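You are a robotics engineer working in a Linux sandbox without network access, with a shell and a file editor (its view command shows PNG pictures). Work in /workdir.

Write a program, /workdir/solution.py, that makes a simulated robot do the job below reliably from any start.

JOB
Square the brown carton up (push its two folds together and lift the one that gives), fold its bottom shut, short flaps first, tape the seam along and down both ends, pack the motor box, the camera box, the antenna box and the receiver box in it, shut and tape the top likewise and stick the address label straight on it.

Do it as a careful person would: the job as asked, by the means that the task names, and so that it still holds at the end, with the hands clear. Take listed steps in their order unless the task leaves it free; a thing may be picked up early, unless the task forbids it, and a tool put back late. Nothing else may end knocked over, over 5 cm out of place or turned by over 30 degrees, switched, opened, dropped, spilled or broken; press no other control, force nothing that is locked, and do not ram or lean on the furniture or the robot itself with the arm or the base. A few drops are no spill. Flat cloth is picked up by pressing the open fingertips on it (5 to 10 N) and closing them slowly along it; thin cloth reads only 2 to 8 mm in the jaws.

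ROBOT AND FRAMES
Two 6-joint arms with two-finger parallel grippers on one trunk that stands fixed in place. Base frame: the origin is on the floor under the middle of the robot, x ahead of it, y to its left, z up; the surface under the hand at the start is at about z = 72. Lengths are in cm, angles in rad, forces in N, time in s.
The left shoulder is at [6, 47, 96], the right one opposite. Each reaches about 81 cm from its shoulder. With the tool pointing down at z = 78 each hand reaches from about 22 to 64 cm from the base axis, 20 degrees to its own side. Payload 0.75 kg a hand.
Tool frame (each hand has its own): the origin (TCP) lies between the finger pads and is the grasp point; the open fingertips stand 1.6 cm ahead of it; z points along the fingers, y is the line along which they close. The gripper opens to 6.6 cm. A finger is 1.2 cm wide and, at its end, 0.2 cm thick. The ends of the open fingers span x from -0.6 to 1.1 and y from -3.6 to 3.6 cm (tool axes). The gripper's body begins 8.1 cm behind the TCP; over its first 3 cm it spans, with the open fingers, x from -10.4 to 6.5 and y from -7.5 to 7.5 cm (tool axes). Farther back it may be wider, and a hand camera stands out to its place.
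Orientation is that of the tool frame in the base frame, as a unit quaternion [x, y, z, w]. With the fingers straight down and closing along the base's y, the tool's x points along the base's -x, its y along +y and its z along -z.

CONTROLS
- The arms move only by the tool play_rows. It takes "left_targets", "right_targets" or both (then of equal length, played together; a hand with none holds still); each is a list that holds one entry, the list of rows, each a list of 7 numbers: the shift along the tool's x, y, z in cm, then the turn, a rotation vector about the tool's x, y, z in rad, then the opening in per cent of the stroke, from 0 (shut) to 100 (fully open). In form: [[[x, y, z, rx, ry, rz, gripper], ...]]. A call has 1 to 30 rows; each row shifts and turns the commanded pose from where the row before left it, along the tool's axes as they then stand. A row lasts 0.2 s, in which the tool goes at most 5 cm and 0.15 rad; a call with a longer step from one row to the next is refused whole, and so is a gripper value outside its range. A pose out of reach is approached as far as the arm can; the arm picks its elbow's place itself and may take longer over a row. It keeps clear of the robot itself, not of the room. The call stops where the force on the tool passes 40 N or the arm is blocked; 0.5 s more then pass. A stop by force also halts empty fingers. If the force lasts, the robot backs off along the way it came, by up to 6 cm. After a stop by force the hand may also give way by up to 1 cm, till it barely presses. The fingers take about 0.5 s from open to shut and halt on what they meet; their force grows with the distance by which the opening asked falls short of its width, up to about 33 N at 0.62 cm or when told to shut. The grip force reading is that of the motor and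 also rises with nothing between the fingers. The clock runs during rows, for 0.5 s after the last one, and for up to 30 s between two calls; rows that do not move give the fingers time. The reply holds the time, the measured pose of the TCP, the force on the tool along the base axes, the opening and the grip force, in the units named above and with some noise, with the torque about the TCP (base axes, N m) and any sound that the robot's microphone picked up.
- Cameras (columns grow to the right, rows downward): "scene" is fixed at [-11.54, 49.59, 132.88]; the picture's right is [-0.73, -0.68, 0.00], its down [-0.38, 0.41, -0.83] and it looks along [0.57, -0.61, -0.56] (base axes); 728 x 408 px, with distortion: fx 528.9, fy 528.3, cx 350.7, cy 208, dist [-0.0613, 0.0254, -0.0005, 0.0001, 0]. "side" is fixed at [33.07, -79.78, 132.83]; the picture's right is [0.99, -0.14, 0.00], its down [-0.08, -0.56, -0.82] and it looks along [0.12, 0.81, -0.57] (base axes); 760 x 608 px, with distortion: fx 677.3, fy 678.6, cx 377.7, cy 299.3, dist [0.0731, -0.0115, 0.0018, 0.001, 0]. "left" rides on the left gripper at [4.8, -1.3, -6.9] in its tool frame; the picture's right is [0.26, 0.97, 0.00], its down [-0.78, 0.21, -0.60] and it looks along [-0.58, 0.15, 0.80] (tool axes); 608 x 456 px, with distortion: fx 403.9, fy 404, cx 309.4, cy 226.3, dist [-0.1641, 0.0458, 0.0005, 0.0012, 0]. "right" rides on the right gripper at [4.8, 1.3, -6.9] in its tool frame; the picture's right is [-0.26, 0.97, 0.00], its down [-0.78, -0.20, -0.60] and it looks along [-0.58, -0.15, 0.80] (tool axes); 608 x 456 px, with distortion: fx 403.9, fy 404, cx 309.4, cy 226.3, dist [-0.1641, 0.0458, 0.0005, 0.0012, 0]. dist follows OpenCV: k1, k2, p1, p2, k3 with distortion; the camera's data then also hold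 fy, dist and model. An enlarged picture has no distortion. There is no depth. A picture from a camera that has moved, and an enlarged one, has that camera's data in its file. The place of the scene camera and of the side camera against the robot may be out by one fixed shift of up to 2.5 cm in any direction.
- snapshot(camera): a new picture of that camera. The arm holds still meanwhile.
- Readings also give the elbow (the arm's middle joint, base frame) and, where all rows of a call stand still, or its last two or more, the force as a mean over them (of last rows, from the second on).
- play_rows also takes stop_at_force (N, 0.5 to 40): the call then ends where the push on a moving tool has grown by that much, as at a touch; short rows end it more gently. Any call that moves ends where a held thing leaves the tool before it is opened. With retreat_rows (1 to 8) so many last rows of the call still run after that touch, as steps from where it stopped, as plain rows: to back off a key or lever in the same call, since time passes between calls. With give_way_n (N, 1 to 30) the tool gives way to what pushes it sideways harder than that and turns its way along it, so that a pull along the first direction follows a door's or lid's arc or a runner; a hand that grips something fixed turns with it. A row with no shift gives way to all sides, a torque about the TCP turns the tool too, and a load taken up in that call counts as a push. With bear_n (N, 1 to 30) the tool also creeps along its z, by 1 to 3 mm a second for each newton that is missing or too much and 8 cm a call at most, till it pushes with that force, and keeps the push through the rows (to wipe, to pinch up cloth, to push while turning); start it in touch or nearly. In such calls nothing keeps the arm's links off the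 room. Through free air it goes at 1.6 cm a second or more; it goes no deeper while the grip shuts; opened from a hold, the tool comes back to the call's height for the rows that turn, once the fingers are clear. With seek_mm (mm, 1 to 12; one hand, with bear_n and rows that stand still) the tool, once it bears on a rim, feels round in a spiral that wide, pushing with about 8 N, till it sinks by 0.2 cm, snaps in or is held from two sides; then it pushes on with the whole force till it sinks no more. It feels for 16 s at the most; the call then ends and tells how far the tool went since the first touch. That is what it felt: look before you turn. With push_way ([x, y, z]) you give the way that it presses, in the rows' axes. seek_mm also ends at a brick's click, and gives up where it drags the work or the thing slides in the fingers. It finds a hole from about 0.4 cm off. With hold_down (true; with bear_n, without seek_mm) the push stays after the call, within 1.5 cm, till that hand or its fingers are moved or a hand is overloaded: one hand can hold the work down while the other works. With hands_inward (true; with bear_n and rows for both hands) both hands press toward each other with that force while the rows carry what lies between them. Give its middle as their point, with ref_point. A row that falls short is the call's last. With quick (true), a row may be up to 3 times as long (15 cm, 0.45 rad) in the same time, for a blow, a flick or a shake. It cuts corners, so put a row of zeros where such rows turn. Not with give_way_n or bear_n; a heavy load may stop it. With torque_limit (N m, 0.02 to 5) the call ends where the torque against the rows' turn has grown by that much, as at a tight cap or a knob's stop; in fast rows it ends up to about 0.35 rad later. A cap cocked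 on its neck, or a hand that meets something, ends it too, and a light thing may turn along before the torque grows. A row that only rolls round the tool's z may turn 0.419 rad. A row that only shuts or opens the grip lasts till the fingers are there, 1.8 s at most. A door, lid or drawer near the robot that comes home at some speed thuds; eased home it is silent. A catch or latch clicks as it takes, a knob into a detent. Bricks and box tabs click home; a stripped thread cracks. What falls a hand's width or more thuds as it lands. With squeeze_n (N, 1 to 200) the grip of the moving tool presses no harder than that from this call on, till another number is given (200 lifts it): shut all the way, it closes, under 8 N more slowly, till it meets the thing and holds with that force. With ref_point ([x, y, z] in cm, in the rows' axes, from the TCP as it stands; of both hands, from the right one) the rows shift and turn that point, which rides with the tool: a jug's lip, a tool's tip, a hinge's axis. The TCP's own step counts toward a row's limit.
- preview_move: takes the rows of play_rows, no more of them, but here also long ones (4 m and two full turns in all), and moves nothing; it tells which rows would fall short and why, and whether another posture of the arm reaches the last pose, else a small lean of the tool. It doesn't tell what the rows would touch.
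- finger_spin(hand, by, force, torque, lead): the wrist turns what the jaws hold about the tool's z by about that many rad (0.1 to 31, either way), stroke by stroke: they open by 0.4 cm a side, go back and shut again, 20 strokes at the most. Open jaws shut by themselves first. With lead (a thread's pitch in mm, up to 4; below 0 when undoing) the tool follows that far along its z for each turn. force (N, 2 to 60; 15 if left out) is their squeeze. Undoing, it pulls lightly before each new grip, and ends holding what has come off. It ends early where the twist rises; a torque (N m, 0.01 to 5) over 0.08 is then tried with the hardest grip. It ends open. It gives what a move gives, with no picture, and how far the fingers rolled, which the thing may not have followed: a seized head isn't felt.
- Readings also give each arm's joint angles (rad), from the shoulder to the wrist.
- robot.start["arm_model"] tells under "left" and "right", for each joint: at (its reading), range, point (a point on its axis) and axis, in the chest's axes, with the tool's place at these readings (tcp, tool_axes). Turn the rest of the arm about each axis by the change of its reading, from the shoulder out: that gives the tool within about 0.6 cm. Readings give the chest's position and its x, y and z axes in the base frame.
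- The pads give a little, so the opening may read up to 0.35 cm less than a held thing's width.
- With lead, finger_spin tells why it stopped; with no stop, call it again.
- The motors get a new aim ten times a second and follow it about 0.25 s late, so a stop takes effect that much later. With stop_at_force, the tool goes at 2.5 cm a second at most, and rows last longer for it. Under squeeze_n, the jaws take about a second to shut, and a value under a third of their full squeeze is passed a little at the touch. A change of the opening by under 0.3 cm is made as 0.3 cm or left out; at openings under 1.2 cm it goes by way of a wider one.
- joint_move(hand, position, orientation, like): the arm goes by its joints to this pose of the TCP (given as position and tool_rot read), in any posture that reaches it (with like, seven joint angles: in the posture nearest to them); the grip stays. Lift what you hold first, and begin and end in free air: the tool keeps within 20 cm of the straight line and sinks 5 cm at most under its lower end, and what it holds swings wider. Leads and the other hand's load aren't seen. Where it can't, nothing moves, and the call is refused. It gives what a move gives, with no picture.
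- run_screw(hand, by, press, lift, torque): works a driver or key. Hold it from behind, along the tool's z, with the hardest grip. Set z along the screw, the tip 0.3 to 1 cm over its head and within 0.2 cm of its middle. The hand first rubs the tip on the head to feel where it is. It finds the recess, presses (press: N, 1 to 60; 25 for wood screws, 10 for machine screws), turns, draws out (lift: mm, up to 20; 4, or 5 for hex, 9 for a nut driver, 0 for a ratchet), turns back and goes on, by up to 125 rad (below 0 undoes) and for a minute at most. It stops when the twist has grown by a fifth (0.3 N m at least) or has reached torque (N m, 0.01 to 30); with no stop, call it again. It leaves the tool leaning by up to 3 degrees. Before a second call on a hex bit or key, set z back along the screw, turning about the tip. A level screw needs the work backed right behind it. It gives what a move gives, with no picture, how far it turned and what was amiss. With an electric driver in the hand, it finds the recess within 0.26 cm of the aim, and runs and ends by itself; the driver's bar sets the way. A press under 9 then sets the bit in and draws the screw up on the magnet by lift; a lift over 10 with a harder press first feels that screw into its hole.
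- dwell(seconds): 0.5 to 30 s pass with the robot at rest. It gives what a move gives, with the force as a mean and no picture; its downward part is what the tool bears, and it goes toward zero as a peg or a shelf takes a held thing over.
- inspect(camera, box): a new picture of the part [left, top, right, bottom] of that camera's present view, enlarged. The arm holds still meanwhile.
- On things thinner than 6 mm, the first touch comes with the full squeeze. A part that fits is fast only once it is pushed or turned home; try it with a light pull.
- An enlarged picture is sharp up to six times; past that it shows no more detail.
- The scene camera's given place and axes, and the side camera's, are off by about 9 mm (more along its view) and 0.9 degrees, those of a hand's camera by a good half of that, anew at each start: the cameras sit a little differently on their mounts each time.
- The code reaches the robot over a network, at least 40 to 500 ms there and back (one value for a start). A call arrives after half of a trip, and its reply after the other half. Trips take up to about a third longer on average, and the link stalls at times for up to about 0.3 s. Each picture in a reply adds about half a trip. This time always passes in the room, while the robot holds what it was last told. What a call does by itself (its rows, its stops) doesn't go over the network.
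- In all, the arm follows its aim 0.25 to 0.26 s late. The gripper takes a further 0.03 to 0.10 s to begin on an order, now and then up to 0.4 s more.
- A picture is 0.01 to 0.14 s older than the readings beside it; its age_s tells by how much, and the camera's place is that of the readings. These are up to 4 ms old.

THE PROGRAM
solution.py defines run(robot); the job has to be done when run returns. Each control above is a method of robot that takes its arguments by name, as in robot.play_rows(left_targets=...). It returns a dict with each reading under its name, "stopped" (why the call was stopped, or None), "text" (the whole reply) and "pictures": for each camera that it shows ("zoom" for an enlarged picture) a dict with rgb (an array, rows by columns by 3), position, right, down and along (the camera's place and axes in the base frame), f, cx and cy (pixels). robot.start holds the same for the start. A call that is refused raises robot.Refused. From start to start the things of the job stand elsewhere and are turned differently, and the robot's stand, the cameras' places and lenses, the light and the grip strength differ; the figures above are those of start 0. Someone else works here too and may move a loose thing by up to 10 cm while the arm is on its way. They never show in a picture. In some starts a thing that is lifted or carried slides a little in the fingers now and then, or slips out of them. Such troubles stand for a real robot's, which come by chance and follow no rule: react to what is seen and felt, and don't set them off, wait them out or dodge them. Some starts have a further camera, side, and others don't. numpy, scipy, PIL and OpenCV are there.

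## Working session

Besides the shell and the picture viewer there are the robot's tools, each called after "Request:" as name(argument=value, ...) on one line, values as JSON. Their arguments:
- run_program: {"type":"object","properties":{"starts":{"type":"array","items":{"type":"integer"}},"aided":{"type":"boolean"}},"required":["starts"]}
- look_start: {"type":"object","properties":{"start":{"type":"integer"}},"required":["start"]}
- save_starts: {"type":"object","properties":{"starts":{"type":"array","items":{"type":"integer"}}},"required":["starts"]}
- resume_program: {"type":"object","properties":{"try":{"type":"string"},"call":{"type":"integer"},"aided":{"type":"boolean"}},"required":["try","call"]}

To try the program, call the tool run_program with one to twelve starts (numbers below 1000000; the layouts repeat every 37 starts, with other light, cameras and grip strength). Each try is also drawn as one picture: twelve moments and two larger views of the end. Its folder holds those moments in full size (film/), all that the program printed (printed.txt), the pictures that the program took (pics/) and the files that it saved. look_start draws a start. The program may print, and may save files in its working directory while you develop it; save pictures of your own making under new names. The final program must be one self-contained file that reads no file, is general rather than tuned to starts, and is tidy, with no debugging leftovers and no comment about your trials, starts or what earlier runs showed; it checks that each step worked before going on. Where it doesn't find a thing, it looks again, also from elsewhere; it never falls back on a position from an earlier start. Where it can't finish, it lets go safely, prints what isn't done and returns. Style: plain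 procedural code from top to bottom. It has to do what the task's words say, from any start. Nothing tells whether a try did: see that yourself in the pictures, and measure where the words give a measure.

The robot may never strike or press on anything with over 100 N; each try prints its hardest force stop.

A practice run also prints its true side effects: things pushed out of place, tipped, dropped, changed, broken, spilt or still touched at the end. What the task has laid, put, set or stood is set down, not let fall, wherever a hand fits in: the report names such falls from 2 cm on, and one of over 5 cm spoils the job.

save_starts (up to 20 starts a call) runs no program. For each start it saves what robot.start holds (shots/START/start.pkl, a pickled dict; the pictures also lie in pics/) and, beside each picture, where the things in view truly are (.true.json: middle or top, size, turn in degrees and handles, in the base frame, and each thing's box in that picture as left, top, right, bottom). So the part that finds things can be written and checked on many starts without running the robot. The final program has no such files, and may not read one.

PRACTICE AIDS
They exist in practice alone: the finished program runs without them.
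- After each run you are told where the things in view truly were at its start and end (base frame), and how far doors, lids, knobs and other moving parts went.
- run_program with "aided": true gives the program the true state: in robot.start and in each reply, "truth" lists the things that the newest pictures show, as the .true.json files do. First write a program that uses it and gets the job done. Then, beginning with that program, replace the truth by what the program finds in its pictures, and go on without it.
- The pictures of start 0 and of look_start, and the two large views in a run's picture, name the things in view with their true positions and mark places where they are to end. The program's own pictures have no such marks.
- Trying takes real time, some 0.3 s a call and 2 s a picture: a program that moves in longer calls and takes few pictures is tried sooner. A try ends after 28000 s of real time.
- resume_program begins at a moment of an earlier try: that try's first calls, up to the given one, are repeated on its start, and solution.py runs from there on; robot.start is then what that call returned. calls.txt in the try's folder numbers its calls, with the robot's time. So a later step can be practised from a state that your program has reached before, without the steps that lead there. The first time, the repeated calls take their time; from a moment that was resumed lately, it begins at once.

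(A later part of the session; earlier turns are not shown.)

Request:
run_program(starts=[10,12,15,17,20,21,23,24,27,28,31,33], aided=true)

```text
start 10: the program ran to its end; ended at 858 s after 471 calls; force stops 1, the hardest at 40 N; side effects: ct motor is still touched; ct camera is still touched; ct antenna is still touched; ct receiver is still touched; picture: runs/124_start10/film.png
truly, at the start (base frame, cm): brown carton middle [41.5, -11.5, 72.2], turned -90.0 degrees; motor box middle [38.3, 17.5, 74.0], turned -150.0 degrees; brown carton inside top [37.0, -11.5, 79.8], turned -90.0 degrees; camera box middle [29.3, 5.0, 73.8], turned 141.0 degrees; antenna box middle [51.8, 4.8, 73.4], turned -86.0 degrees; receiver box middle [39.1, 6.4, 73.2], turned 167.0 degrees; address label middle [51.8, 17.0, 79.5], turned -90.0 degrees; brown carton left bottom flap middle [33.0, -8.0, 72.8], turned to 0.0 degrees (shut 90.0, open 0.0); brown carton front bottom flap middle [32.6, -11.5, 72.2], turned to 0.0 degrees (shut 90.0, open 0.0); brown carton back bottom flap middle [32.6, -26.5, 73.1], turned to 0.0 degrees (shut 90.0, open 0.0); brown carton left wall middle [41.5, -8.0, 72.8], turned to 2.0 degrees (shut 90.0, open 0.0); brown carton back wall middle [41.5, -26.5, 73.1], turned to 178.0 degrees (shut 90.0, open 0.0); brown carton right bottom flap middle [33.0, -30.0, 72.4], turned to -0.0 degrees (shut 90.0, open 0.0); brown carton right wall middle [41.5, -30.0, 72.4], turned to 2.0 degrees (shut 90.0, open 0.0); brown carton left top flap middle [50.0, -8.0, 72.8], turned to 0.0 degrees (shut 90.0, open 0.0); label feeder middle [55.6, 17.0, 75.7], turned -90.0 degrees
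truly, at the end (base frame, cm): brown carton middle [46.2, -4.1, 72.2], turned 121.0 degrees; motor box middle [13.8, 5.0, 85.3], turned 179.0 degrees; brown carton inside top [50.0, -1.8, 79.8], turned 121.0 degrees; camera box middle [13.2, -4.7, 85.1], turned -180.0 degrees; antenna box middle [2.6, 4.5, 84.7], turned 3.0 degrees; receiver box middle [3.4, -4.7, 84.5], turned -179.0 degrees; address label middle [51.8, 17.0, 79.5], turned -90.0 degrees; brown carton back wall middle [46.1, -3.9, 87.5], turned to 91.0 degrees (shut 90.0, open 0.0); brown carton back top flap middle [38.5, -8.5, 87.4], turned to 1.5 degrees (shut 90.0, open 0.0); brown carton right wall middle [40.4, 5.6, 79.9], turned to 89.0 degrees (shut 90.0, open 0.0); brown carton right top flap middle [33.1, 1.1, 79.8], turned to 1.5 degrees (shut 90.0, open 0.0); brown carton left top flap middle [44.6, -17.9, 79.9], turned to 1.4 degrees (shut 90.0, open 0.0); brown carton left wall middle [51.9, -13.6, 79.9], turned to 89.0 degrees (shut 90.0, open 0.0); brown carton right bottom flap middle [46.3, 4.7, 79.9], turned to 91.3 degrees (shut 90.0, open 0.0); carton leaflet middle [74.9, -19.0, 85.3], turned -90.0 degrees; brown carton back bottom flap middle [50.4, -1.3, 83.7], turned to 90.3 degrees (shut 90.0, open 0.0)
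truly, parts that move: brown carton left bottom flap turns from 90 (shut) to 0 (open) degrees: 0 at the start, 0 to 172 on the way, 91.1 at the end; brown carton front bottom flap turns from 90 (shut) to 0 (open) degrees: 0 at the start, -1.5 to 90.5 on the way, 90.3 at the end; brown carton back bottom flap turns from 90 (shut) to 0 (open) degrees: 0 at the start, -1.5 to 90.6 on the way, 90.3 at the end; brown carton left wall turns from 90 (shut) to 0 (open) degrees: 2 at the start, 2 to 135 on the way, 89 at the end; brown carton back wall turns from 90 (shut) to 0 (open) degrees: 178 at the start, 45 to 178 on the way, 91 at the end; brown carton right bottom flap turns from 90 (shut) to 0 (open) degrees: -0 at the start, -0 to 172 on the way, 91.3 at the end; brown carton right wall turns from 90 (shut) to 0 (open) degrees: 2 at the start, 2 to 135 on the way, 89 at the end; brown carton left top flap turns from 90 (shut) to 0 (open) degrees: 0 at the start, 0 to 6.7 on the way, 1.4 at the end
END pack_box1 t 858.4 calls 471 real 815 
 tape_half2@275 centre_carton>twist_carton>move: a straight move leaves the arm's reach 
 pack_box1@427 settle>settle>play: stopped in row 1 (right hand): the force on the tool passed  
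 pack_box1@452 centre_carton>twist_carton>reach: a pose is out of reach 
 pack_box1@460 centre_carton>twist_carton>reach: a pose is out of reach 
 pack_box1@467 centre_carton>twist_carton>reach: a pose is out of reach

start 12: the program ran to its end; ended at 175 s after 88 calls; force stops 0; side effects: ct motor is still touched; ct camera is still touched; ct antenna is still touched; ct receiver is still touched; picture: runs/124_start12/film.png
truly, at the start (base frame, cm): brown carton middle [35.9, -13.2, 72.2], turned -72.0 degrees; motor box middle [34.5, 12.3, 74.0], turned 95.0 degrees; brown carton inside top [31.6, -14.6, 79.8], turned -72.0 degrees; camera box middle [26.0, 11.1, 73.8], turned -5.0 degrees; antenna box middle [25.3, 20.1, 73.4], turned 32.0 degrees; receiver box middle [52.6, 0.0, 73.2], turned -90.0 degrees; address label middle [50.2, 18.4, 79.5], turned -88.0 degrees; brown carton left wall middle [34.7, -9.8, 72.8], turned to 2.0 degrees (shut 90.0, open 0.0); brown carton back wall middle [40.6, -27.4, 73.1], turned to 178.0 degrees (shut 90.0, open 0.0); brown carton front top flap middle [44.3, -10.3, 72.2], turned to 0.0 degrees (shut 90.0, open 0.0); brown carton left top flap middle [42.8, -7.1, 72.8], turned to 0.0 degrees (shut 90.0, open 0.0); brown carton front bottom flap middle [27.4, -16.0, 72.2], turned to 0.0 degrees (shut 90.0, open 0.0); brown carton left bottom flap middle [26.7, -12.5, 72.8], turned to 0.0 degrees (shut 90.0, open 0.0); brown carton back top flap middle [49.0, -24.6, 73.1], turned to 0.0 degrees (shut 90.0, open 0.0); brown carton back bottom flap middle [32.2, -30.2, 73.1], turned to 0.0 degrees (shut 90.0, open 0.0); brown carton right top flap middle [49.8, -28.0, 72.4], turned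 to -0.0 degrees (shut 90.0, open 0.0)
truly, at the end (base frame, cm): brown carton middle [35.9, -13.2, 72.2], turned -72.0 degrees; motor box middle [13.6, 4.5, 85.3], turned 90.0 degrees; brown carton inside top [31.6, -14.6, 79.8], turned -72.0 degrees; camera box middle [13.5, -5.2, 85.1], turned -1.0 degrees; antenna box middle [3.8, 4.4, 84.7], turned 0.0 degrees; receiver box middle [52.0, -18.5, 115.3], turned -90.0 degrees; address label middle [50.2, 18.4, 79.5], turned -88.0 degrees; carton leaflet middle [75.0, -15.5, 85.3], turned -93.0 degrees; brown carton back top flap middle [49.0, -24.6, 73.1], turned to 0.0 degrees (shut 90.0, open 0.0); brown carton right top flap middle [49.8, -28.0, 72.4], turned to -0.0 degrees (shut 90.0, open 0.0); brown carton back wall middle [40.6, -27.4, 73.1], turned to 178.0 degrees (shut 90.0, open 0.0)
truly, parts that move: brown carton left wall turns from 90 (shut) to 0 (open) degrees: 2 at the start, 2 to 2 on the way, 2 at the end; brown carton back wall turns from 90 (shut) to 0 (open) degrees: 178 at the start, 178 to 178 on the way, 178 at the end; brown carton front top flap turns from 90 (shut) to 0 (open) degrees: 0 at the start, 0 to 0 on the way, 0 at the end; brown carton left top flap turns from 90 (shut) to 0 (open) degrees: 0 at the start, 0 to 0 on the way, 0 at the end; brown carton front bottom flap turns from 90 (shut) to 0 (open) degrees: 0 at the start, 0 to 0 on the way, 0 at the end; brown carton left bottom flap turns from 90 (shut) to 0 (open) degrees: 0 at the start, 0 to 0 on the way, 0 at the end; brown carton back top flap turns from 90 (shut) to 0 (open) degrees: 0 at the start, 0 to 0 on the way, 0 at the end; brown carton back bottom flap turns from 90 (shut) to 0 (open) degrees: 0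 at the start, 0 to 0 on the way, 0 at the end
END park_box4 t 174.5 calls 88 real 253 
 park_box4@75 put_on_deck: there is no room for the receiver box on the deck

start 15: the program ran to its end; ended at 157 s after 92 calls; force stops 0; side effects: ct motor is still touched; ct camera is still touched; ct antenna is still touched; ct receiver is still touched; picture: runs/124_start15/film.png
truly, at the start (base frame, cm): brown carton middle [35.8, 0.8, 72.2], turned -95.0 degrees; motor box middle [36.9, 27.8, 74.0], turned 86.0 degrees; brown carton inside top [31.4, 1.2, 79.8], turned -95.0 degrees; camera box middle [30.9, 19.1, 73.8], turned 2.0 degrees; antenna box middle [40.5, 18.8, 73.4], turned -23.0 degrees; receiver box middle [58.2, 4.4, 73.2], turned 113.0 degrees; address label middle [54.5, 17.0, 79.5], turned -81.0 degrees; brown carton back wall middle [34.5, -14.1, 73.1], turned to 178.0 degrees (shut 90.0, open 0.0); brown carton back bottom flap middle [25.7, -13.3, 73.1], turned to 0.0 degrees (shut 90.0, open 0.0); brown carton right wall middle [34.2, -17.6, 72.4], turned to 2.0 degrees (shut 90.0, open 0.0); brown carton back top flap middle [43.4, -14.8, 73.1], turned to 0.0 degrees (shut 90.0, open 0.0); brown carton left wall middle [36.1, 4.3, 72.8], turned to 2.0 degrees (shut 90.0, open 0.0); brown carton right bottom flap middle [25.8, -16.9, 72.4], turned to -0.0 degrees (shut 90.0, open 0.0); brown carton front bottom flap middle [27.0, 1.6, 72.2], turned to 0.0 degrees (shut 90.0, open 0.0); brown carton left bottom flap middle [27.7, 5.1, 72.8], turned to 0.0 degrees (shut 90.0, open 0.0); brown carton right top flap middle [42.7, -18.3, 72.4], turned to -0.0 degrees (shut 90.0, open 0.0)
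truly, at the end (base frame, cm): brown carton middle [35.8, 0.8, 72.2], turned -95.0 degrees; motor box middle [13.4, 4.9, 85.3], turned -1.0 degrees; brown carton inside top [31.4, 1.2, 79.8], turned -95.0 degrees; camera box middle [13.3, -4.9, 85.1], turned -1.0 degrees; antenna box middle [3.5, 4.9, 84.7], turned 0.0 degrees; receiver box middle [44.3, 12.8, 115.9], turned 123.0 degrees; address label middle [54.5, 17.0, 79.5], turned -81.0 degrees; label feeder middle [58.3, 17.6, 75.7], turned -81.0 degrees
truly, parts that move: brown carton back wall turns from 90 (shut) to 0 (open) degrees: 178 at the start, 178 to 178 on the way, 178 at the end; brown carton back bottom flap turns from 90 (shut) to 0 (open) degrees: 0 at the start, 0 to 0 on the way, 0 at the end; brown carton right wall turns from 90 (shut) to 0 (open) degrees: 2 at the start, 2 to 2 on the way, 2 at the end; brown carton back top flap turns from 90 (shut) to 0 (open) degrees: 0 at the start, 0 to 0 on the way, 0 at the end; brown carton left wall turns from 90 (shut) to 0 (open) degrees: 2 at the start, 2 to 2 on the way, 2 at the end; brown carton right bottom flap turns from 90 (shut) to 0 (open) degrees: -0 at the start, -0 to -0 on the way, -0 at the end; brown carton front bottom flap turns from 90 (shut) to 0 (open) degrees: 0 at the start, 0 to 0 on the way, 0 at the end; brown carton left bottom flap turns from 90 (shut) to 0 (open) degrees: 0 at the start, 0 to 0 on the way, 0 at the end
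END park_box4 t 156.9 calls 92 real 245 
 park_box4@79 put_on_deck: there is no room for the receiver box on the deck

start 17: the program ran to its end; ended at 1631 s after 743 calls; force stops 0; side effects: none; picture: runs/124_start17/film.png
truly, at the start (base frame, cm): brown carton middle [44.7, -2.6, 72.2], turned -77.0 degrees; motor box middle [37.7, 31.3, 74.0], turned 96.0 degrees; brown carton inside top [40.4, -3.7, 79.8], turned -77.0 degrees; camera box middle [30.7, 10.1, 73.8], turned -159.0 degrees; antenna box middle [55.8, 16.3, 73.4], turned -26.0 degrees; receiver box middle [45.8, 15.8, 73.2], turned 67.0 degrees; address label middle [52.3, 27.6, 79.5], turned -89.0 degrees; brown carton left bottom flap middle [35.7, -1.1, 72.8], turned to 0.0 degrees (shut 90.0, open 0.0); brown carton front bottom flap middle [36.1, -4.7, 72.2], turned to 0.0 degrees (shut 90.0, open 0.0); brown carton left wall middle [44.0, 0.8, 72.8], turned to 2.0 degrees (shut 90.0, open 0.0); brown carton back bottom flap middle [39.5, -19.3, 73.1], turned to 0.0 degrees (shut 90.0, open 0.0); brown carton back wall middle [48.1, -17.2, 73.1], turned to 178.0 degrees (shut 90.0, open 0.0); brown carton left top flap middle [52.2, 2.7, 72.8], turned to 0.0 degrees (shut 90.0, open 0.0); brown carton right bottom flap middle [40.7, -22.6, 72.4], turned to -0.0 degrees (shut 90.0, open 0.0); brown carton front top flap middle [53.4, -0.6, 72.2], turned to 0.0 degrees (shut 90.0, open 0.0); brown carton right wall middle [48.9, -20.7, 72.4], turned to 2.0 degrees (shut 90.0, open 0.0)
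truly, at the end (base frame, cm): brown carton middle [47.1, -10.4, 77.2], turned -95.0 degrees; motor box middle [44.0, -8.9, 74.5], turned 171.0 degrees; brown carton inside top [39.4, -9.8, 72.8], turned -95.0 degrees; camera box middle [36.9, -8.0, 74.4], turned 84.0 degrees; antenna box middle [43.0, -16.3, 74.1], turned -96.0 degrees; receiver box middle [36.8, -15.1, 73.9], turned 85.0 degrees; address label middle [35.5, -8.8, 82.5], turned 176.0 degrees; brown carton right top flap middle [38.8, -17.2, 81.8], turned to 91.3 degrees (shut 90.0, open 0.0); brown carton right wall middle [38.5, -21.1, 77.2], turned to 89.2 degrees (shut 90.0, open 0.0); brown carton back top flap middle [35.5, -9.7, 82.3], turned to 90.4 degrees (shut 90.0, open 0.0); brown carton front top flap middle [43.3, -10.1, 82.3], turned to 90.4 degrees (shut 90.0, open 0.0); label feeder middle [56.1, 27.7, 75.7], turned -89.0 degrees; red tape gun middle [56.2, -39.3, 74.9], turned -6.0 degrees; brown carton back wall middle [31.7, -9.4, 77.2], turned to 90.8 degrees (shut 90.0, open 0.0); power lead middle [33.2, -64.2, 72.3]; power lead middle [40.0, -64.2, 72.3]
truly, parts that move: brown carton left bottom flap turns from 90 (shut) to 0 (open) degrees: 0 at the start, 0 to 172 on the way, 89.7 at the end; brown carton front bottom flap turns from 90 (shut) to 0 (open) degrees: 0 at the start, 0 to 90.7 on the way, 90 at the end; brown carton left wall turns from 90 (shut) to 0 (open) degrees: 2 at the start, 2 to 135 on the way, 89.2 at the end; brown carton back bottom flap turns from 90 (shut) to 0 (open) degrees: 0 at the start, 0 to 90.9 on the way, 90 at the end; brown carton back wall turns from 90 (shut) to 0 (open) degrees: 178 at the start, 45 to 178 on the way, 90.8 at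 the end; brown carton left top flap turns from 90 (shut) to 0 (open) degrees: 0 at the start, 0 to 172 on the way, 96.7 at the end; brown carton right bottom flap turns from 90 (shut) to 0 (open) degrees: -0 at the start, -0 to 172 on the way, 89.8 at the end; brown carton front top flap turns from 90 (shut) to 0 (open) degrees: 0 at the start, -68.2 to 90.7 on the way, 90.4 at the end
END travel1 t 1630.3 calls 743 real 1297

start 20: the program ran to its end; ended at 453 s after 200 calls; force stops 4, the hardest at 43 N; side effects: ct motor is still touched; ct camera is still touched; ct antenna is still touched; ct receiver is still touched; picture: runs/124_start20/film.png
truly, at the start (base frame, cm): brown carton middle [42.7, -15.9, 72.2], turned -105.0 degrees; motor box middle [29.1, 15.0, 74.0], turned -132.0 degrees; brown carton inside top [38.4, -14.7, 79.8], turned -105.0 degrees; camera box middle [30.4, 3.2, 73.8], turned 88.0 degrees; antenna box middle [41.4, 20.1, 73.4], turned -87.0 degrees; receiver box middle [39.9, 7.2, 73.2], turned 107.0 degrees; address label middle [49.0, 17.4, 79.5], turned -79.0 degrees; brown carton back bottom flap middle [30.3, -28.1, 73.1], turned to 0.0 degrees (shut 90.0, open 0.0); brown carton front bottom flap middle [34.1, -13.6, 72.2], turned to 0.0 degrees (shut 90.0, open 0.0); brown carton back wall middle [38.9, -30.4, 73.1], turned to 178.0 degrees (shut 90.0, open 0.0); brown carton left bottom flap middle [35.4, -10.3, 72.8], turned to 0.0 degrees (shut 90.0, open 0.0); brown carton left wall middle [43.6, -12.5, 72.8], turned to 2.0 degrees (shut 90.0, open 0.0); brown carton right bottom flap middle [29.8, -31.6, 72.4], turned to -0.0 degrees (shut 90.0, open 0.0); brown carton right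 wall middle [38.0, -33.8, 72.4], turned to 2.0 degrees (shut 90.0, open 0.0); brown carton back top flap middle [47.5, -32.6, 73.1], turned to 0.0 degrees (shut 90.0, open 0.0); brown carton front top flap middle [51.3, -18.1, 72.2], turned to 0.0 degrees (shut 90.0, open 0.0)
truly, at the end (base frame, cm): brown carton middle [40.3, -27.2, 72.2], turned -85.0 degrees; motor box middle [14.1, 4.3, 85.3], turned 179.0 degrees; brown carton inside top [35.9, -27.6, 79.8], turned -85.0 degrees; camera box middle [13.8, -5.5, 85.1], turned -1.0 degrees; antenna box middle [4.1, 4.3, 84.7], turned -180.0 degrees; receiver box middle [3.7, -5.2, 84.5], turned -2.0 degrees; address label middle [49.0, 17.4, 79.5], turned -79.0 degrees; brown carton left wall middle [39.3, -15.7, 79.9], turned to 92.4 degrees (shut 90.0, open 0.0); brown carton right wall middle [41.3, -38.0, 79.9], turned to 92.4 degrees (shut 90.0, open 0.0); red tape gun middle [41.6, -52.2, 74.9], turned -16.0 degrees; brown carton left bottom flap middle [30.9, -16.5, 79.9], turned to 0.4 degrees (shut 90.0, open 0.0); brown carton left top flap middle [47.8, -15.0, 79.9], turned to -0.0 degrees (shut 90.0, open 0.0); brown carton right top flap middle [49.7, -37.2, 79.9], turned to 0.0 degrees (shut 90.0, open 0.0); brown carton right bottom flap middle [32.8, -38.7, 79.9], turned to 0.0 degrees (shut 90.0, open 0.0); brown carton back wall middle [40.3, -26.5, 87.5], turned to 87.6 degrees (shut 90.0, open 0.0); brown carton back bottom flap middle [31.4, -27.3, 87.5], turned to 0.2 degrees (shut 90.0, open 0.0)
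truly, parts that move: brown carton back bottom flap turns from 90 (shut) to 0 (open) degrees: 0 at the start, 0 to 0.2 on the way, 0.2 at the end; brown carton front bottom flap turns from 90 (shut) to 0 (open) degrees: 0 at the start, 0 to 0.7 on the way, 0.7 at the end; brown carton back wall turns from 90 (shut) to 0 (open) degrees: 178 at the start, 45 to 178 on the way, 87.6 at the end; brown carton left bottom flap turns from 90 (shut) to 0 (open) degrees: 0 at the start, 0 to 0.4 on the way, 0.4 at the end; brown carton left wall turns from 90 (shut) to 0 (open) degrees: 2 at the start, 2 to 135.1 on the way, 92.4 at the end; brown carton right bottom flap turns from 90 (shut) to 0 (open) degrees: -0 at the start, -0 to -0 on the way, 0 at the end; brown carton right wall turns from 90 (shut) to 0 (open) degrees: 2 at the start, 2 to 135.1 on the way, 92.4 at the end; brown carton back top flap turns from 90 (shut) to 0 (open) degrees: 0 at the start, 0 to 0 on the way, 0 at the end
END stand_up1 t 453.0 calls 200 real 429 
 stand_up1@151 roll_carton>settle>settle: stopped in row 1 (right hand): the force on the tool passed  
 stand_up1@166 roll_carton>settle>settle: stopped in row 1 (right hand): the force on the tool passed  
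 stand_up1@181 roll_carton>settle>settle: stopped in row 1 (right hand): the force on the tool passed  
 stand_up1@196 roll_carton>settle>settle: stopped in row 1 (right hand): the force on the tool passed

start 21: the program ran to its end; ended at 344 s after 175 calls; force stops 1, the hardest at 40 N; side effects: ct motor is still touched; ct camera is still touched; ct antenna is still touched; ct receiver is still touched; picture: runs/124_start21/film.png
truly, at the start (base frame, cm): brown carton middle [38.9, -20.4, 72.2], turned -91.0 degrees; motor box middle [49.1, 8.8, 74.0], turned -63.0 degrees; brown carton inside top [34.5, -20.3, 79.8], turned -91.0 degrees; camera box middle [33.3, 1.4, 73.8], turned -22.0 degrees; antenna box middle [49.3, -2.2, 73.4], turned 86.0 degrees; receiver box middle [41.0, -2.5, 73.2], turned -82.0 degrees; address label middle [57.7, 4.6, 79.5], turned -74.0 degrees; brown carton back top flap middle [47.6, -35.5, 73.1], turned to 0.0 degrees (shut 90.0, open 0.0); brown carton back wall middle [38.7, -35.4, 73.1], turned to 178.0 degrees (shut 90.0, open 0.0); brown carton right top flap middle [47.2, -39.0, 72.4], turned to -0.0 degrees (shut 90.0, open 0.0); brown carton front top flap middle [47.8, -20.5, 72.2], turned to 0.0 degrees (shut 90.0, open 0.0); brown carton right wall middle [38.7, -38.9, 72.4], turned to 2.0 degrees (shut 90.0, open 0.0); brown carton left top flap middle [47.5, -17.0, 72.8], turned to 0.0 degrees (shut 90.0, open 0.0); brown carton left wall middle [39.0, -16.9, 72.8], turned to 2.0 degrees (shut 90.0, open 0.0); brown carton back bottom flap middle [29.8, -35.2, 73.1], turned to 0.0 degrees (shut 90.0, open 0.0); brown carton right bottom flap middle [30.2, -38.7, 72.4],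 turned to -0.0 degrees (shut 90.0, open 0.0)
truly, at the end (base frame, cm): brown carton middle [30.1, -42.7, 72.2], turned -91.0 degrees; motor box middle [13.7, 4.6, 85.3], turned 89.0 degrees; brown carton inside top [25.6, -42.6, 79.8], turned -91.0 degrees; camera box middle [13.7, -5.2, 85.1], turned -1.0 degrees; antenna box middle [4.6, 4.8, 84.7], turned -180.0 degrees; receiver box middle [4.0, -4.8, 84.5], turned 0.0 degrees; address label middle [57.7, 4.6, 79.5], turned -74.0 degrees; brown carton back bottom flap middle [21.2, -41.8, 87.6], turned to -1.3 degrees (shut 90.0, open 0.0); brown carton back wall middle [30.1, -42.0, 87.5], turned to 87.4 degrees (shut 90.0, open 0.0); brown carton left bottom flap middle [21.8, -31.0, 79.9], turned to 0.4 degrees (shut 90.0, open 0.0)
truly, parts that move: brown carton back top flap turns from 90 (shut) to 0 (open) degrees: 0 at the start, 0 to 17.8 on the way, 9.1 at the end; brown carton back wall turns from 90 (shut) to 0 (open) degrees: 178 at the start, 45 to 178 on the way, 87.4 at the end; brown carton right top flap turns from 90 (shut) to 0 (open) degrees: -0 at the start, -0 to -0 on the way, -0 at the end; brown carton front top flap turns from 90 (shut) to 0 (open) degrees: 0 at the start, 0 to 1.4 on the way, 1.3 at the end; brown carton right wall turns from 90 (shut) to 0 (open) degrees: 2 at the start, 2 to 135.1 on the way, 92.6 at the end; brown carton left top flap turns from 90 (shut) to 0 (open) degrees: 0 at the start, -5 to 0 on the way, -1.5 at the end; brown carton left wall turns from 90 (shut) to 0 (open) degrees: 2 at the start, 2 to 135.1 on the way, 92.6 at the end; brown carton back bottom flap turns from 90 (shut) to 0 (open) degrees: 0 at the start, -1.3 to 0.1 on the way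, -1.3 at the end
END stand_up1 t 344.3 calls 175 real 408 
 stand_up1@133 roll_carton>move: a straight move leaves the arm's reach 
 stand_up1@147 square_up>overfold_carton>move: stopped in row 18 (right hand): the force on the tool passed 
 stand_up1@159 locate: the carton is not to be seen 
 stand_up1@171 locate: the carton is not to be seen

start 23: the program ran to its end; ended at 1626 s after 823 calls; force stops 0; side effects: none; picture: runs/124_start23/film.png
truly, at the start (base frame, cm): brown carton middle [40.9, -8.5, 72.2], turned -88.0 degrees; motor box middle [29.8, 15.4, 74.0], turned 173.0 degrees; brown carton inside top [36.4, -8.7, 79.8], turned -88.0 degrees; camera box middle [21.9, 5.2, 73.8], turned 88.0 degrees; antenna box middle [29.1, 25.0, 73.4], turned -85.0 degrees; receiver box middle [45.6, 7.9, 73.2], turned 157.0 degrees; address label middle [47.6, 21.3, 79.5], turned -101.0 degrees; brown carton left wall middle [40.8, -5.0, 72.8], turned to 2.0 degrees (shut 90.0, open 0.0); brown carton left bottom flap middle [32.3, -5.4, 72.8], turned to 0.0 degrees (shut 90.0, open 0.0); brown carton front bottom flap middle [32.0, -8.9, 72.2], turned to 0.0 degrees (shut 90.0, open 0.0); brown carton left top flap middle [49.2, -4.6, 72.8], turned to 0.0 degrees (shut 90.0, open 0.0); brown carton front top flap middle [49.8, -8.1, 72.2], turned to 0.0 degrees (shut 90.0, open 0.0); brown carton back wall middle [41.5, -23.5, 73.1], turned to 178.0 degrees (shut 90.0, open 0.0); brown carton back bottom flap middle [32.6, -23.9, 73.1], turned to 0.0 degrees (shut 90.0, open 0.0); brown carton back top flap middle [50.4, -23.1, 73.1], turned to 0.0 degrees (shut 90.0, open 0.0); brown carton right wall middle [41.7, -27.0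, 72.4], turned to 2.0 degrees (shut 90.0, open 0.0)
truly, at the end (base frame, cm): brown carton middle [45.9, -11.5, 77.2], turned -96.0 degrees; motor box middle [42.3, -9.6, 74.6], turned 80.0 degrees; brown carton inside top [38.2, -10.7, 72.8], turned -96.0 degrees; camera box middle [35.0, -8.1, 74.4], turned 84.0 degrees; antenna box middle [41.1, -17.3, 74.1], turned -100.0 degrees; receiver box middle [34.9, -15.6, 73.9], turned -96.0 degrees; address label middle [44.1, 22.0, 76.2], turned -102.0 degrees; brown carton right top flap middle [37.4, -18.2, 81.7], turned to 92.8 degrees (shut 90.0, open 0.0); brown carton right wall middle [37.1, -21.9, 77.2], turned to 89.3 degrees (shut 90.0, open 0.0); red tape gun middle [42.9, -45.7, 74.9], turned 30.0 degrees
truly, parts that move: brown carton left wall turns from 90 (shut) to 0 (open) degrees: 2 at the start, 2 to 135.1 on the way, 89.3 at the end; brown carton left bottom flap turns from 90 (shut) to 0 (open) degrees: 0 at the start, 0 to 172 on the way, 89.8 at the end; brown carton front bottom flap turns from 90 (shut) to 0 (open) degrees: 0 at the start, -1.5 to 90.7 on the way, 90.1 at the end; brown carton left top flap turns from 90 (shut) to 0 (open) degrees: 0 at the start, 0 to 172 on the way, 93.3 at the end; brown carton front top flap turns from 90 (shut) to 0 (open) degrees: 0 at the start, -63.9 to 90.5 on the way, 90.5 at the end; brown carton back wall turns from 90 (shut) to 0 (open) degrees: 178 at the start, 45 to 178 on the way, 90.7 at the end; brown carton back bottom flap turns from 90 (shut) to 0 (open) degrees: 0 at the start, -1.5 to 90.8 on the way, 90.1 at the end; brown carton back top flap turns from 90 (shut) to 0 (open) degrees: 0 at the start, -70 to 90.5 on the way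, 90.5 at the end
END stick_label1 t 1625.8 calls 823 real 1326 
 park_box3@63 take_box: the motor box is no longer where it was 
 stand_up1@148 square_up>locate_carton>locate: the carton is not to be seen 
 stand_up1@160 square_up>locate_carton>locate: the carton is not to be seen 
 tape_half2@394 locate: the tape is not to be seen 
 stick_label1@770 take_label>locate: the label is not to be seen 
 stick_label1@788 take_label>locate: the label is not to be seen

start 24: the program ran to its end; ended at 1086 s after 565 calls; force stops 2, the hardest at 40 N; side effects: ct motor is still touched; ct camera is still touched; ct antenna is still touched; ct receiver is still touched; picture: runs/124_start24/film.png
truly, at the start (base frame, cm): brown carton middle [45.3, -10.0, 72.2], turned -114.0 degrees; motor box middle [32.4, 22.5, 74.0], turned -51.0 degrees; brown carton inside top [41.2, -8.1, 79.8], turned -114.0 degrees; camera box middle [53.2, 9.5, 73.8], turned 67.0 degrees; antenna box middle [40.9, 22.4, 73.4], turned 74.0 degrees; receiver box middle [43.4, 9.9, 73.2], turned 29.0 degrees; address label middle [50.0, 23.4, 79.5], turned -89.0 degrees; brown carton front bottom flap middle [37.2, -6.3, 72.2], turned to 0.0 degrees (shut 90.0, open 0.0); brown carton left bottom flap middle [39.0, -3.3, 72.8], turned to 0.0 degrees (shut 90.0, open 0.0); brown carton back bottom flap middle [31.1, -20.0, 73.1], turned to 0.0 degrees (shut 90.0, open 0.0); brown carton left wall middle [46.7, -6.8, 72.8], turned to 2.0 degrees (shut 90.0, open 0.0); brown carton back wall middle [39.2, -23.7, 73.1], turned to 178.0 degrees (shut 90.0, open 0.0); brown carton right bottom flap middle [30.0, -23.4, 72.4], turned to -0.0 degrees (shut 90.0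, open 0.0); brown carton right wall middle [37.8, -26.9, 72.4], turned to 2.0 degrees (shut 90.0, open 0.0); brown carton left top flap middle [54.5, -10.2, 72.8], turned to 0.0 degrees (shut 90.0, open 0.0); brown carton front top flap middle [53.4, -13.6, 72.2], turned to 0.0 degrees (shut 90.0, open 0.0)
truly, at the end (base frame, cm): brown carton middle [40.1, -11.5, 72.2], turned 90.0 degrees; motor box middle [14.0, 5.1, 85.3], turned -92.0 degrees; brown carton inside top [44.6, -11.5, 79.8], turned 90.0 degrees; camera box middle [13.6, -4.8, 85.1], turned 0.0 degrees; antenna box middle [3.4, 4.9, 84.7], turned -180.0 degrees; receiver box middle [3.6, -4.8, 84.5], turned 0.0 degrees; address label middle [50.0, 23.4, 79.5], turned -89.0 degrees; brown carton right top flap middle [31.6, -0.6, 79.8], turned to 1.3 degrees (shut 90.0, open 0.0); brown carton back top flap middle [31.2, -11.9, 87.4], turned to 1.6 degrees (shut 90.0, open 0.0); brown carton right wall middle [40.1, -0.5, 79.9], turned to 91.5 degrees (shut 90.0, open 0.0); brown carton front top flap middle [31.2, -11.5, 72.2], turned to 1.1 degrees (shut 90.0, open 0.0); brown carton back wall middle [40.1, -11.9, 87.5], turned to 88.5 degrees (shut 90.0, open 0.0); brown carton right bottom flap middle [44.7, -4.3, 79.7], turned to 90.9 degrees (shut 90.0, open 0.0); brown carton left top flap middle [31.6, -22.8, 79.9], turned to 1.0 degrees (shut 90.0, open 0.0); brown carton back bottom flap middle [45.1, -11.9, 83.7], turned to 90.3 degrees (shut 90.0, open 0.0); brown carton front bottom flap middle [45.1, -11.5, 76.0], turned to 90.3 degrees (shut 90.0, open 0.0)
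truly, parts that move: brown carton front bottom flap turns from 90 (shut) to 0 (open) degrees: 0 at the start, -1.2 to 90.6 on the way, 90.3 at the end; brown carton left bottom flap turns from 90 (shut) to 0 (open) degrees: 0 at the start, -0.4 to 172 on the way, 91.5 at the end; brown carton back bottom flap turns from 90 (shut) to 0 (open) degrees: 0 at the start, -0.8 to 90.6 on the way, 90.3 at the end; brown carton left wall turns from 90 (shut) to 0 (open) degrees: 2 at the start, 2 to 135 on the way, 91.5 at the end; brown carton back wall turns from 90 (shut) to 0 (open) degrees: 178 at the start, 45 to 178 on the way, 88.5 at the end; brown carton right bottom flap turns from 90 (shut) to 0 (open) degrees: -0 at the start, -0 to 172 on the way, 90.9 at the end; brown carton right wall turns from 90 (shut) to 0 (open) degrees: 2 at the start, 2 to 135 on the way, 91.5 at the end; brown carton left top flap turns from 90 (shut) to 0 (open) degrees: 0 at the start, -0.6 to 1 on the way, 1 at the end
END pack_box1 t 1085.7 calls 565 real 949 
 park_box2@43 take_box: the motor box is no longer where it was 
 pack_box1@456 settle>settle>play: stopped in row 1 (right hand): the force on the tool passed  
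 pack_box1@491 take_box: the motor box is no longer where it was 
 pack_box1@518 take_box: the motor box is no longer where it was 
 pack_box1@556 settle>settle>play: stopped in row 1 (right hand): the force on the tool passed

start 27: the program ran to its end; ended at 1959 s after 1061 calls; force stops 0; side effects: none; picture: runs/124_start27/film.png
truly, at the start (base frame, cm): brown carton middle [37.9, -20.5, 72.2], turned -66.0 degrees; motor box middle [30.3, 16.6, 74.0], turned 118.0 degrees; brown carton inside top [33.8, -22.3, 79.8], turned -66.0 degrees; camera box middle [36.7, 7.0, 73.8], turned 93.0 degrees; antenna box middle [34.5, -1.2, 73.4], turned -14.0 degrees; receiver box middle [47.8, 0.4, 73.2], turned -59.0 degrees; address label middle [46.1, 12.3, 79.5], turned -80.0 degrees; brown carton left wall middle [36.5, -17.2, 72.8], turned to 2.0 degrees (shut 90.0, open 0.0); brown carton back wall middle [44.0, -34.1, 73.1], turned to 178.0 degrees (shut 90.0, open 0.0); brown carton front bottom flap middle [29.8, -24.1, 72.2], turned to 0.0 degrees (shut 90.0, open 0.0); brown carton left bottom flap middle [28.7, -20.7, 72.8], turned to 0.0 degrees (shut 90.0, open 0.0); brown carton back bottom flap middle [35.9, -37.8, 73.1], turned to 0.0 degrees (shut 90.0, open 0.0); brown carton front top flap middle [46.0, -16.8, 72.2], turned to 0.0 degrees (shut 90.0, open 0.0); brown carton left top flap middle [44.2, -13.8, 72.8], turned to 0.0 degrees (shut 90.0, open 0.0); brown carton back top flap middle [52.1, -30.5, 73.1], turned to 0.0 degrees (shut 90.0, open 0.0); brown carton right wall middle [45.5, -37.3, 72.4], turned to 2.0 degrees (shut 90.0, open 0.0)
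truly, at the end (base frame, cm): brown carton middle [45.3, -11.2, 77.2], turned -97.0 degrees; motor box middle [41.4, -9.1, 74.6], turned -101.0 degrees; brown carton inside top [37.7, -10.3, 72.8], turned -97.0 degrees; camera box middle [34.2, -8.2, 74.4], turned 84.0 degrees; antenna box middle [40.2, -16.3, 74.1], turned 81.0 degrees; receiver box middle [34.2, -14.8, 73.9], turned 84.0 degrees; address label middle [34.2, -9.2, 82.5], turned 174.0 degrees; brown carton right top flap middle [36.8, -17.7, 81.7], turned to 92.9 degrees (shut 90.0, open 0.0); brown carton right wall middle [36.3, -21.5, 77.2], turned to 89.4 degrees (shut 90.0, open 0.0); red tape gun middle [44.8, -55.3, 74.9], turned 26.0 degrees; brown carton front top flap middle [41.5, -10.8, 82.3], turned to 90.5 degrees (shut 90.0, open 0.0); brown carton back top flap middle [33.8, -10.0, 82.3], turned to 90.5 degrees (shut 90.0, open 0.0); brown carton right bottom flap middle [36.8, -17.7, 72.5], turned to 89.7 degrees (shut 90.0, open 0.0); brown carton back wall middle [30.0, -9.6, 77.2], turned to 90.6 degrees (shut 90.0, open 0.0); label feeder middle [49.9, 12.9, 75.7], turned -80.0 degrees
truly, parts that move: brown carton left wall turns from 90 (shut) to 0 (open) degrees: 2 at the start, 2 to 134.8 on the way, 89.4 at the end; brown carton back wall turns from 90 (shut) to 0 (open) degrees: 178 at the start, 45.2 to 178 on the way, 90.6 at the end; brown carton front bottom flap turns from 90 (shut) to 0 (open) degrees: 0 at the start, 0 to 90.6 on the way, 90 at the end; brown carton left bottom flap turns from 90 (shut) to 0 (open) degrees: 0 at the start, 0 to 172 on the way, 89.7 at the end; brown carton back bottom flap turns from 90 (shut) to 0 (open) degrees: 0 at the start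, 0 to 90.7 on the way, 90 at the end; brown carton front top flap turns from 90 (shut) to 0 (open) degrees: 0 at the start, -63.6 to 90.7 on the way, 90.5 at the end; brown carton left top flap turns from 90 (shut) to 0 (open) degrees: 0 at the start, 0 to 172 on the way, 95.9 at the end; brown carton back top flap turns from 90 (shut) to 0 (open) degrees: 0 at the start, -69.9 to 90.6 on the way, 90.5 at the end
END travel1 t 1958.5 calls 1061 real 1607 
 open_up1@134 place_flat_carton: the flat carton does not slide to where there is room 
 open_up1@187 place_flat_carton: the flat carton does not slide to where there is room 
 open_up1@238 place_flat_carton: the flat carton does not slide to where there is room 
 tape_half2@529 locate: the tape is not to be seen 
 tape_half2@591 locate: the tape is not to be seen 
 pack_box3@746 : something is in the way of the antenna box

start 28: the program ran to its end; ended at 1767 s after 856 calls; force stops 0; side effects: none; picture: runs/124_start28/film.png
truly, at the start (base frame, cm): brown carton middle [47.1, -15.1, 72.2], turned -105.0 degrees; motor box middle [31.9, 13.5, 74.0], turned 77.0 degrees; brown carton inside top [42.8, -13.9, 79.8], turned -105.0 degrees; camera box middle [31.5, 1.0, 73.8], turned -100.0 degrees; antenna box middle [44.8, 14.6, 73.4], turned -59.0 degrees; receiver box middle [45.7, 2.8, 73.2], turned 97.0 degrees; address label middle [58.4, 5.6, 79.5], turned -96.0 degrees; brown carton back bottom flap middle [34.6, -27.2, 73.1], turned to 0.0 degrees (shut 90.0, open 0.0); brown carton back wall middle [43.2, -29.6, 73.1], turned to 178.0 degrees (shut 90.0, open 0.0); brown carton right bottom flap middle [34.1, -30.7, 72.4], turned to -0.0 degrees (shut 90.0, open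 0.0); brown carton front bottom flap middle [38.5, -12.8, 72.2], turned to 0.0 degrees (shut 90.0, open 0.0); brown carton left bottom flap middle [39.8, -9.5, 72.8], turned to 0.0 degrees (shut 90.0, open 0.0); brown carton right wall middle [42.3, -33.0, 72.4], turned to 2.0 degrees (shut 90.0, open 0.0); label feeder middle [62.2, 5.2, 75.7], turned -96.0 degrees; brown carton left wall middle [48.0, -11.7, 72.8], turned to 2.0 degrees (shut 90.0, open 0.0); brown carton back top flap middle [51.8, -31.9, 73.1], turned to 0.0 degrees (shut 90.0, open 0.0)
truly, at the end (base frame, cm): brown carton middle [46.5, -10.7, 77.2], turned -97.0 degrees; motor box middle [43.5, -9.0, 74.5], turned -100.0 degrees; brown carton inside top [38.9, -9.8, 72.8], turned -97.0 degrees; camera box middle [36.3, -7.3, 74.4], turned 84.0 degrees; antenna box middle [42.4, -16.3, 74.1], turned -101.0 degrees; receiver box middle [36.0, -14.7, 73.9], turned 82.0 degrees; address label middle [36.2, -9.0, 82.5], turned 171.0 degrees; brown carton right top flap middle [38.0, -17.2, 81.8], turned to 91.7 degrees (shut 90.0, open 0.0); brown carton right wall middle [37.6, -21.0, 77.2], turned to 89.3 degrees (shut 90.0, open 0.0); red tape gun middle [45.6, -48.6, 74.9], turned 1.0 degrees; brown carton back top flap middle [35.1, -9.5, 82.3], turned to 90.4 degrees (shut 90.0, open 0.0); brown carton front top flap middle [42.8, -10.2, 82.3], turned to 90.4 degrees (shut 90.0, open 0.0); brown carton right bottom flap middle [38.0, -17.2, 72.5], turned to 89.7 degrees (shut 90.0, open 0.0); brown carton back wall middle [31.3, -9.1, 77.2], turned to 90.7 degrees (shut 90.0, open 0.0)
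truly, parts that move: brown carton back bottom flap turns from 90 (shut) to 0 (open) degrees: 0 at the start, 0 to 90.8 on the way, 90 at the end; brown carton back wall turns from 90 (shut) to 0 (open) degrees: 178 at the start, 45 to 178 on the way, 90.7 at the end; brown carton right bottom flap turns from 90 (shut) to 0 (open) degrees: -0 at the start, -0 to 172 on the way, 89.7 at the end; brown carton front bottom flap turns from 90 (shut) to 0 (open) degrees: 0 at the start, 0 to 90.6 on the way, 90 at the end; brown carton left bottom flap turns from 90 (shut) to 0 (open) degrees: 0 at the start, 0 to 172 on the way, 89.7 at the end; brown carton right wall turns from 90 (shut) to 0 (open) degrees: 2 at the start, 2 to 135 on the way, 89.3 at the end; brown carton left wall turns from 90 (shut) to 0 (open) degrees: 2 at the start, 2 to 135 on the way, 89.3 at the end; brown carton back top flap turns from 90 (shut) to 0 (open) degrees: 0 at the start, -70.3 to 90.5 on the way, 90.4 at the end
END travel1 t 1766.8 calls 856 real 1412 
 tape_half2@400 locate: the tape is not to be seen

start 31: the program ran to its end; ended at 169 s after 91 calls; force stops 0; side effects: ct motor is still touched; ct camera is still touched; ct antenna is still touched; ct receiver is still touched; picture: runs/124_start31/film.png
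truly, at the start (base frame, cm): brown carton middle [41.9, -12.6, 72.2], turned -102.0 degrees; motor box middle [29.5, 21.0, 74.0], turned -163.0 degrees; brown carton inside top [37.5, -11.6, 79.8], turned -102.0 degrees; camera box middle [29.7, 10.4, 73.8], turned -130.0 degrees; antenna box middle [60.0, 3.0, 73.4], turned 52.0 degrees; receiver box middle [42.7, 7.4, 73.2], turned 85.0 degrees; address label middle [53.5, 18.1, 79.5], turned -91.0 degrees; brown carton left bottom flap middle [34.4, -7.3, 72.8], turned to 0.0 degrees (shut 90.0, open 0.0); brown carton front bottom flap middle [33.2, -10.7, 72.2], turned to 0.0 degrees (shut 90.0, open 0.0); brown carton left wall middle [42.7, -9.1, 72.8], turned to 2.0 degrees (shut 90.0, open 0.0); brown carton back bottom flap middle [30.0, -25.3, 73.1], turned to 0.0 degrees (shut 90.0, open 0.0); brown carton back wall middle [38.7, -27.2, 73.1], turned to 178.0 degrees (shut 90.0, open 0.0); brown carton right bottom flap middle [29.6, -28.8, 72.4], turned to -0.0 degrees (shut 90.0, open 0.0); brown carton left top flap middle [50.9, -11.0, 72.8], turned to 0.0 degrees (shut 90.0, open 0.0); brown carton right wall middle [37.9, -30.7, 72.4], turned to 2.0 degrees (shut 90.0, open 0.0); brown carton front top flap middle [50.6, -14.5, 72.2], turned to 0.0 degrees (shut 90.0, open 0.0)
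truly, at the end (base frame, cm): brown carton middle [41.9, -12.6, 72.2], turned -102.0 degrees; motor box middle [14.1, 4.8, 85.3], turned -180.0 degrees; brown carton inside top [37.5, -11.6, 79.8], turned -102.0 degrees; camera box middle [14.2, -4.9, 85.1], turned 179.0 degrees; antenna box middle [47.9, -11.8, 114.4], turned 52.0 degrees; receiver box middle [4.3, -4.8, 84.5], turned 0.0 degrees; address label middle [53.5, 18.1, 79.5], turned -91.0 degrees; brown carton left wall middle [42.7, -9.1, 72.8], turned to 2.0 degrees (shut 90.0, open 0.0); brown carton left top flap middle [50.9, -11.0, 72.8], turned to 0.0 degrees (shut 90.0, open 0.0); brown carton front top flap middle [50.6, -14.5, 72.2], turned to 0.0 degrees (shut 90.0, open 0.0)
truly, parts that move: brown carton left bottom flap turns from 90 (shut) to 0 (open) degrees: 0 at the start, 0 to 0 on the way, 0 at the end; brown carton front bottom flap turns from 90 (shut) to 0 (open) degrees: 0 at the start, 0 to 0 on the way, 0 at the end; brown carton left wall turns from 90 (shut) to 0 (open) degrees: 2 at the start, 2 to 2 on the way, 2 at the end; brown carton back bottom flap turns from 90 (shut) to 0 (open) degrees: 0 at the start, 0 to 0 on the way, 0 at the end; brown carton back wall turns from 90 (shut) to 0 (open) degrees: 178 at the start, 178 to 178 on the way, 178 at the end; brown carton right bottom flap turns from 90 (shut) to 0 (open) degrees: -0 at the start, -0 to -0 on the way, -0 at the end; brown carton left top flap turns from 90 (shut) to 0 (open) degrees: 0 at the start, 0 to 0 on the way, 0 at the end; brown carton right wall turns from 90 (shut) to 0 (open) degrees: 2 at the start, 2 to 2 on the way, 2 at the end
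END park_box4 t 169.2 calls 91 real 253 
 park_box4@78 put_on_deck: there is no room for the antenna box on the deck

start 33: the program ran to its end; ended at 211 s after 116 calls; force stops 0; side effects: ct motor is still touched; ct camera is still touched; ct antenna is still touched; ct receiver is still touched; picture: runs/124_start33/film.png
truly, at the start (base frame, cm): brown carton middle [35.4, -11.8, 72.2], turned -88.0 degrees; motor box middle [29.4, 17.4, 74.0], turned 120.0 degrees; brown carton inside top [31.0, -11.9, 79.8], turned -88.0 degrees; camera box middle [29.0, 5.1, 73.8], turned -11.0 degrees; antenna box middle [41.5, 15.6, 73.4], turned -77.0 degrees; receiver box middle [47.5, 4.9, 73.2], turned -72.0 degrees; address label middle [56.6, 10.1, 79.5], turned -90.0 degrees; label feeder middle [60.4, 10.1, 75.7], turned -90.0 degrees; brown carton back wall middle [35.8, -26.8, 73.1], turned to 178.0 degrees (shut 90.0, open 0.0); brown carton left wall middle [35.3, -8.3, 72.8], turned to 2.0 degrees (shut 90.0, open 0.0); brown carton left top flap middle [43.8, -8.1, 72.8], turned to 0.0 degrees (shut 90.0, open 0.0); brown carton back top flap middle [44.7, -26.6, 73.1], turned to 0.0 degrees (shut 90.0, open 0.0); brown carton back bottom flap middle [27.0, -27.0, 73.1], turned to 0.0 degrees (shut 90.0, open 0.0); brown carton right wall middle [35.9, -30.3, 72.4], turned to 2.0 degrees (shut 90.0, open 0.0); brown carton right top flap middle [44.4, -30.1, 72.4], turned to -0.0 degrees (shut 90.0, open 0.0); brown carton right bottom flap middle [27.4, -30.5, 72.4], turned to -0.0 degrees (shut 90.0, open 0.0)
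truly, at the end (base frame, cm): brown carton middle [35.4, -11.8, 72.2], turned -88.0 degrees; motor box middle [13.5, 5.2, 85.3], turned 92.0 degrees; brown carton inside top [31.0, -11.9, 79.8], turned -88.0 degrees; camera box middle [13.9, -4.3, 85.1], turned 1.0 degrees; antenna box middle [3.7, 5.2, 84.7], turned 180.0 degrees; receiver box middle [41.0, 26.9, 115.1], turned -73.0 degrees; address label middle [56.6, 10.1, 79.5], turned -90.0 degrees
truly, parts that move: brown carton back wall turns from 90 (shut) to 0 (open) degrees: 178 at the start, 178 to 178 on the way, 178 at the end; brown carton left wall turns from 90 (shut) to 0 (open) degrees: 2 at the start, 2 to 2 on the way, 2 at the end; brown carton left top flap turns from 90 (shut) to 0 (open) degrees: 0 at the start, 0 to 0 on the way, 0 at the end; brown carton back top flap turns from 90 (shut) to 0 (open) degrees: 0 at the start, 0 to 0 on the way, 0 at the end; brown carton back bottom flap turns from 90 (shut) to 0 (open) degrees: 0 at the start, 0 to 0 on the way, 0 at the end; brown carton right wall turns from 90 (shut) to 0 (open) degrees: 2 at the start, 2 to 2 on the way, 2 at the end; brown carton right top flap turns from 90 (shut) to 0 (open) degrees: -0 at the start, -0 to -0 on the way, -0 at the end; brown carton right bottom flap turns from 90 (shut) to 0 (open) degrees: -0 at the start, -0 to -0 on the way, -0 at the end
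END park_box4 t 210.5 calls 116 real 280 
 park_box4@81 take_box>check_hold: the left hand does not hold the receiver box 
 park_box4@103 put_on_deck: there is no room for the receiver box on the deck
```

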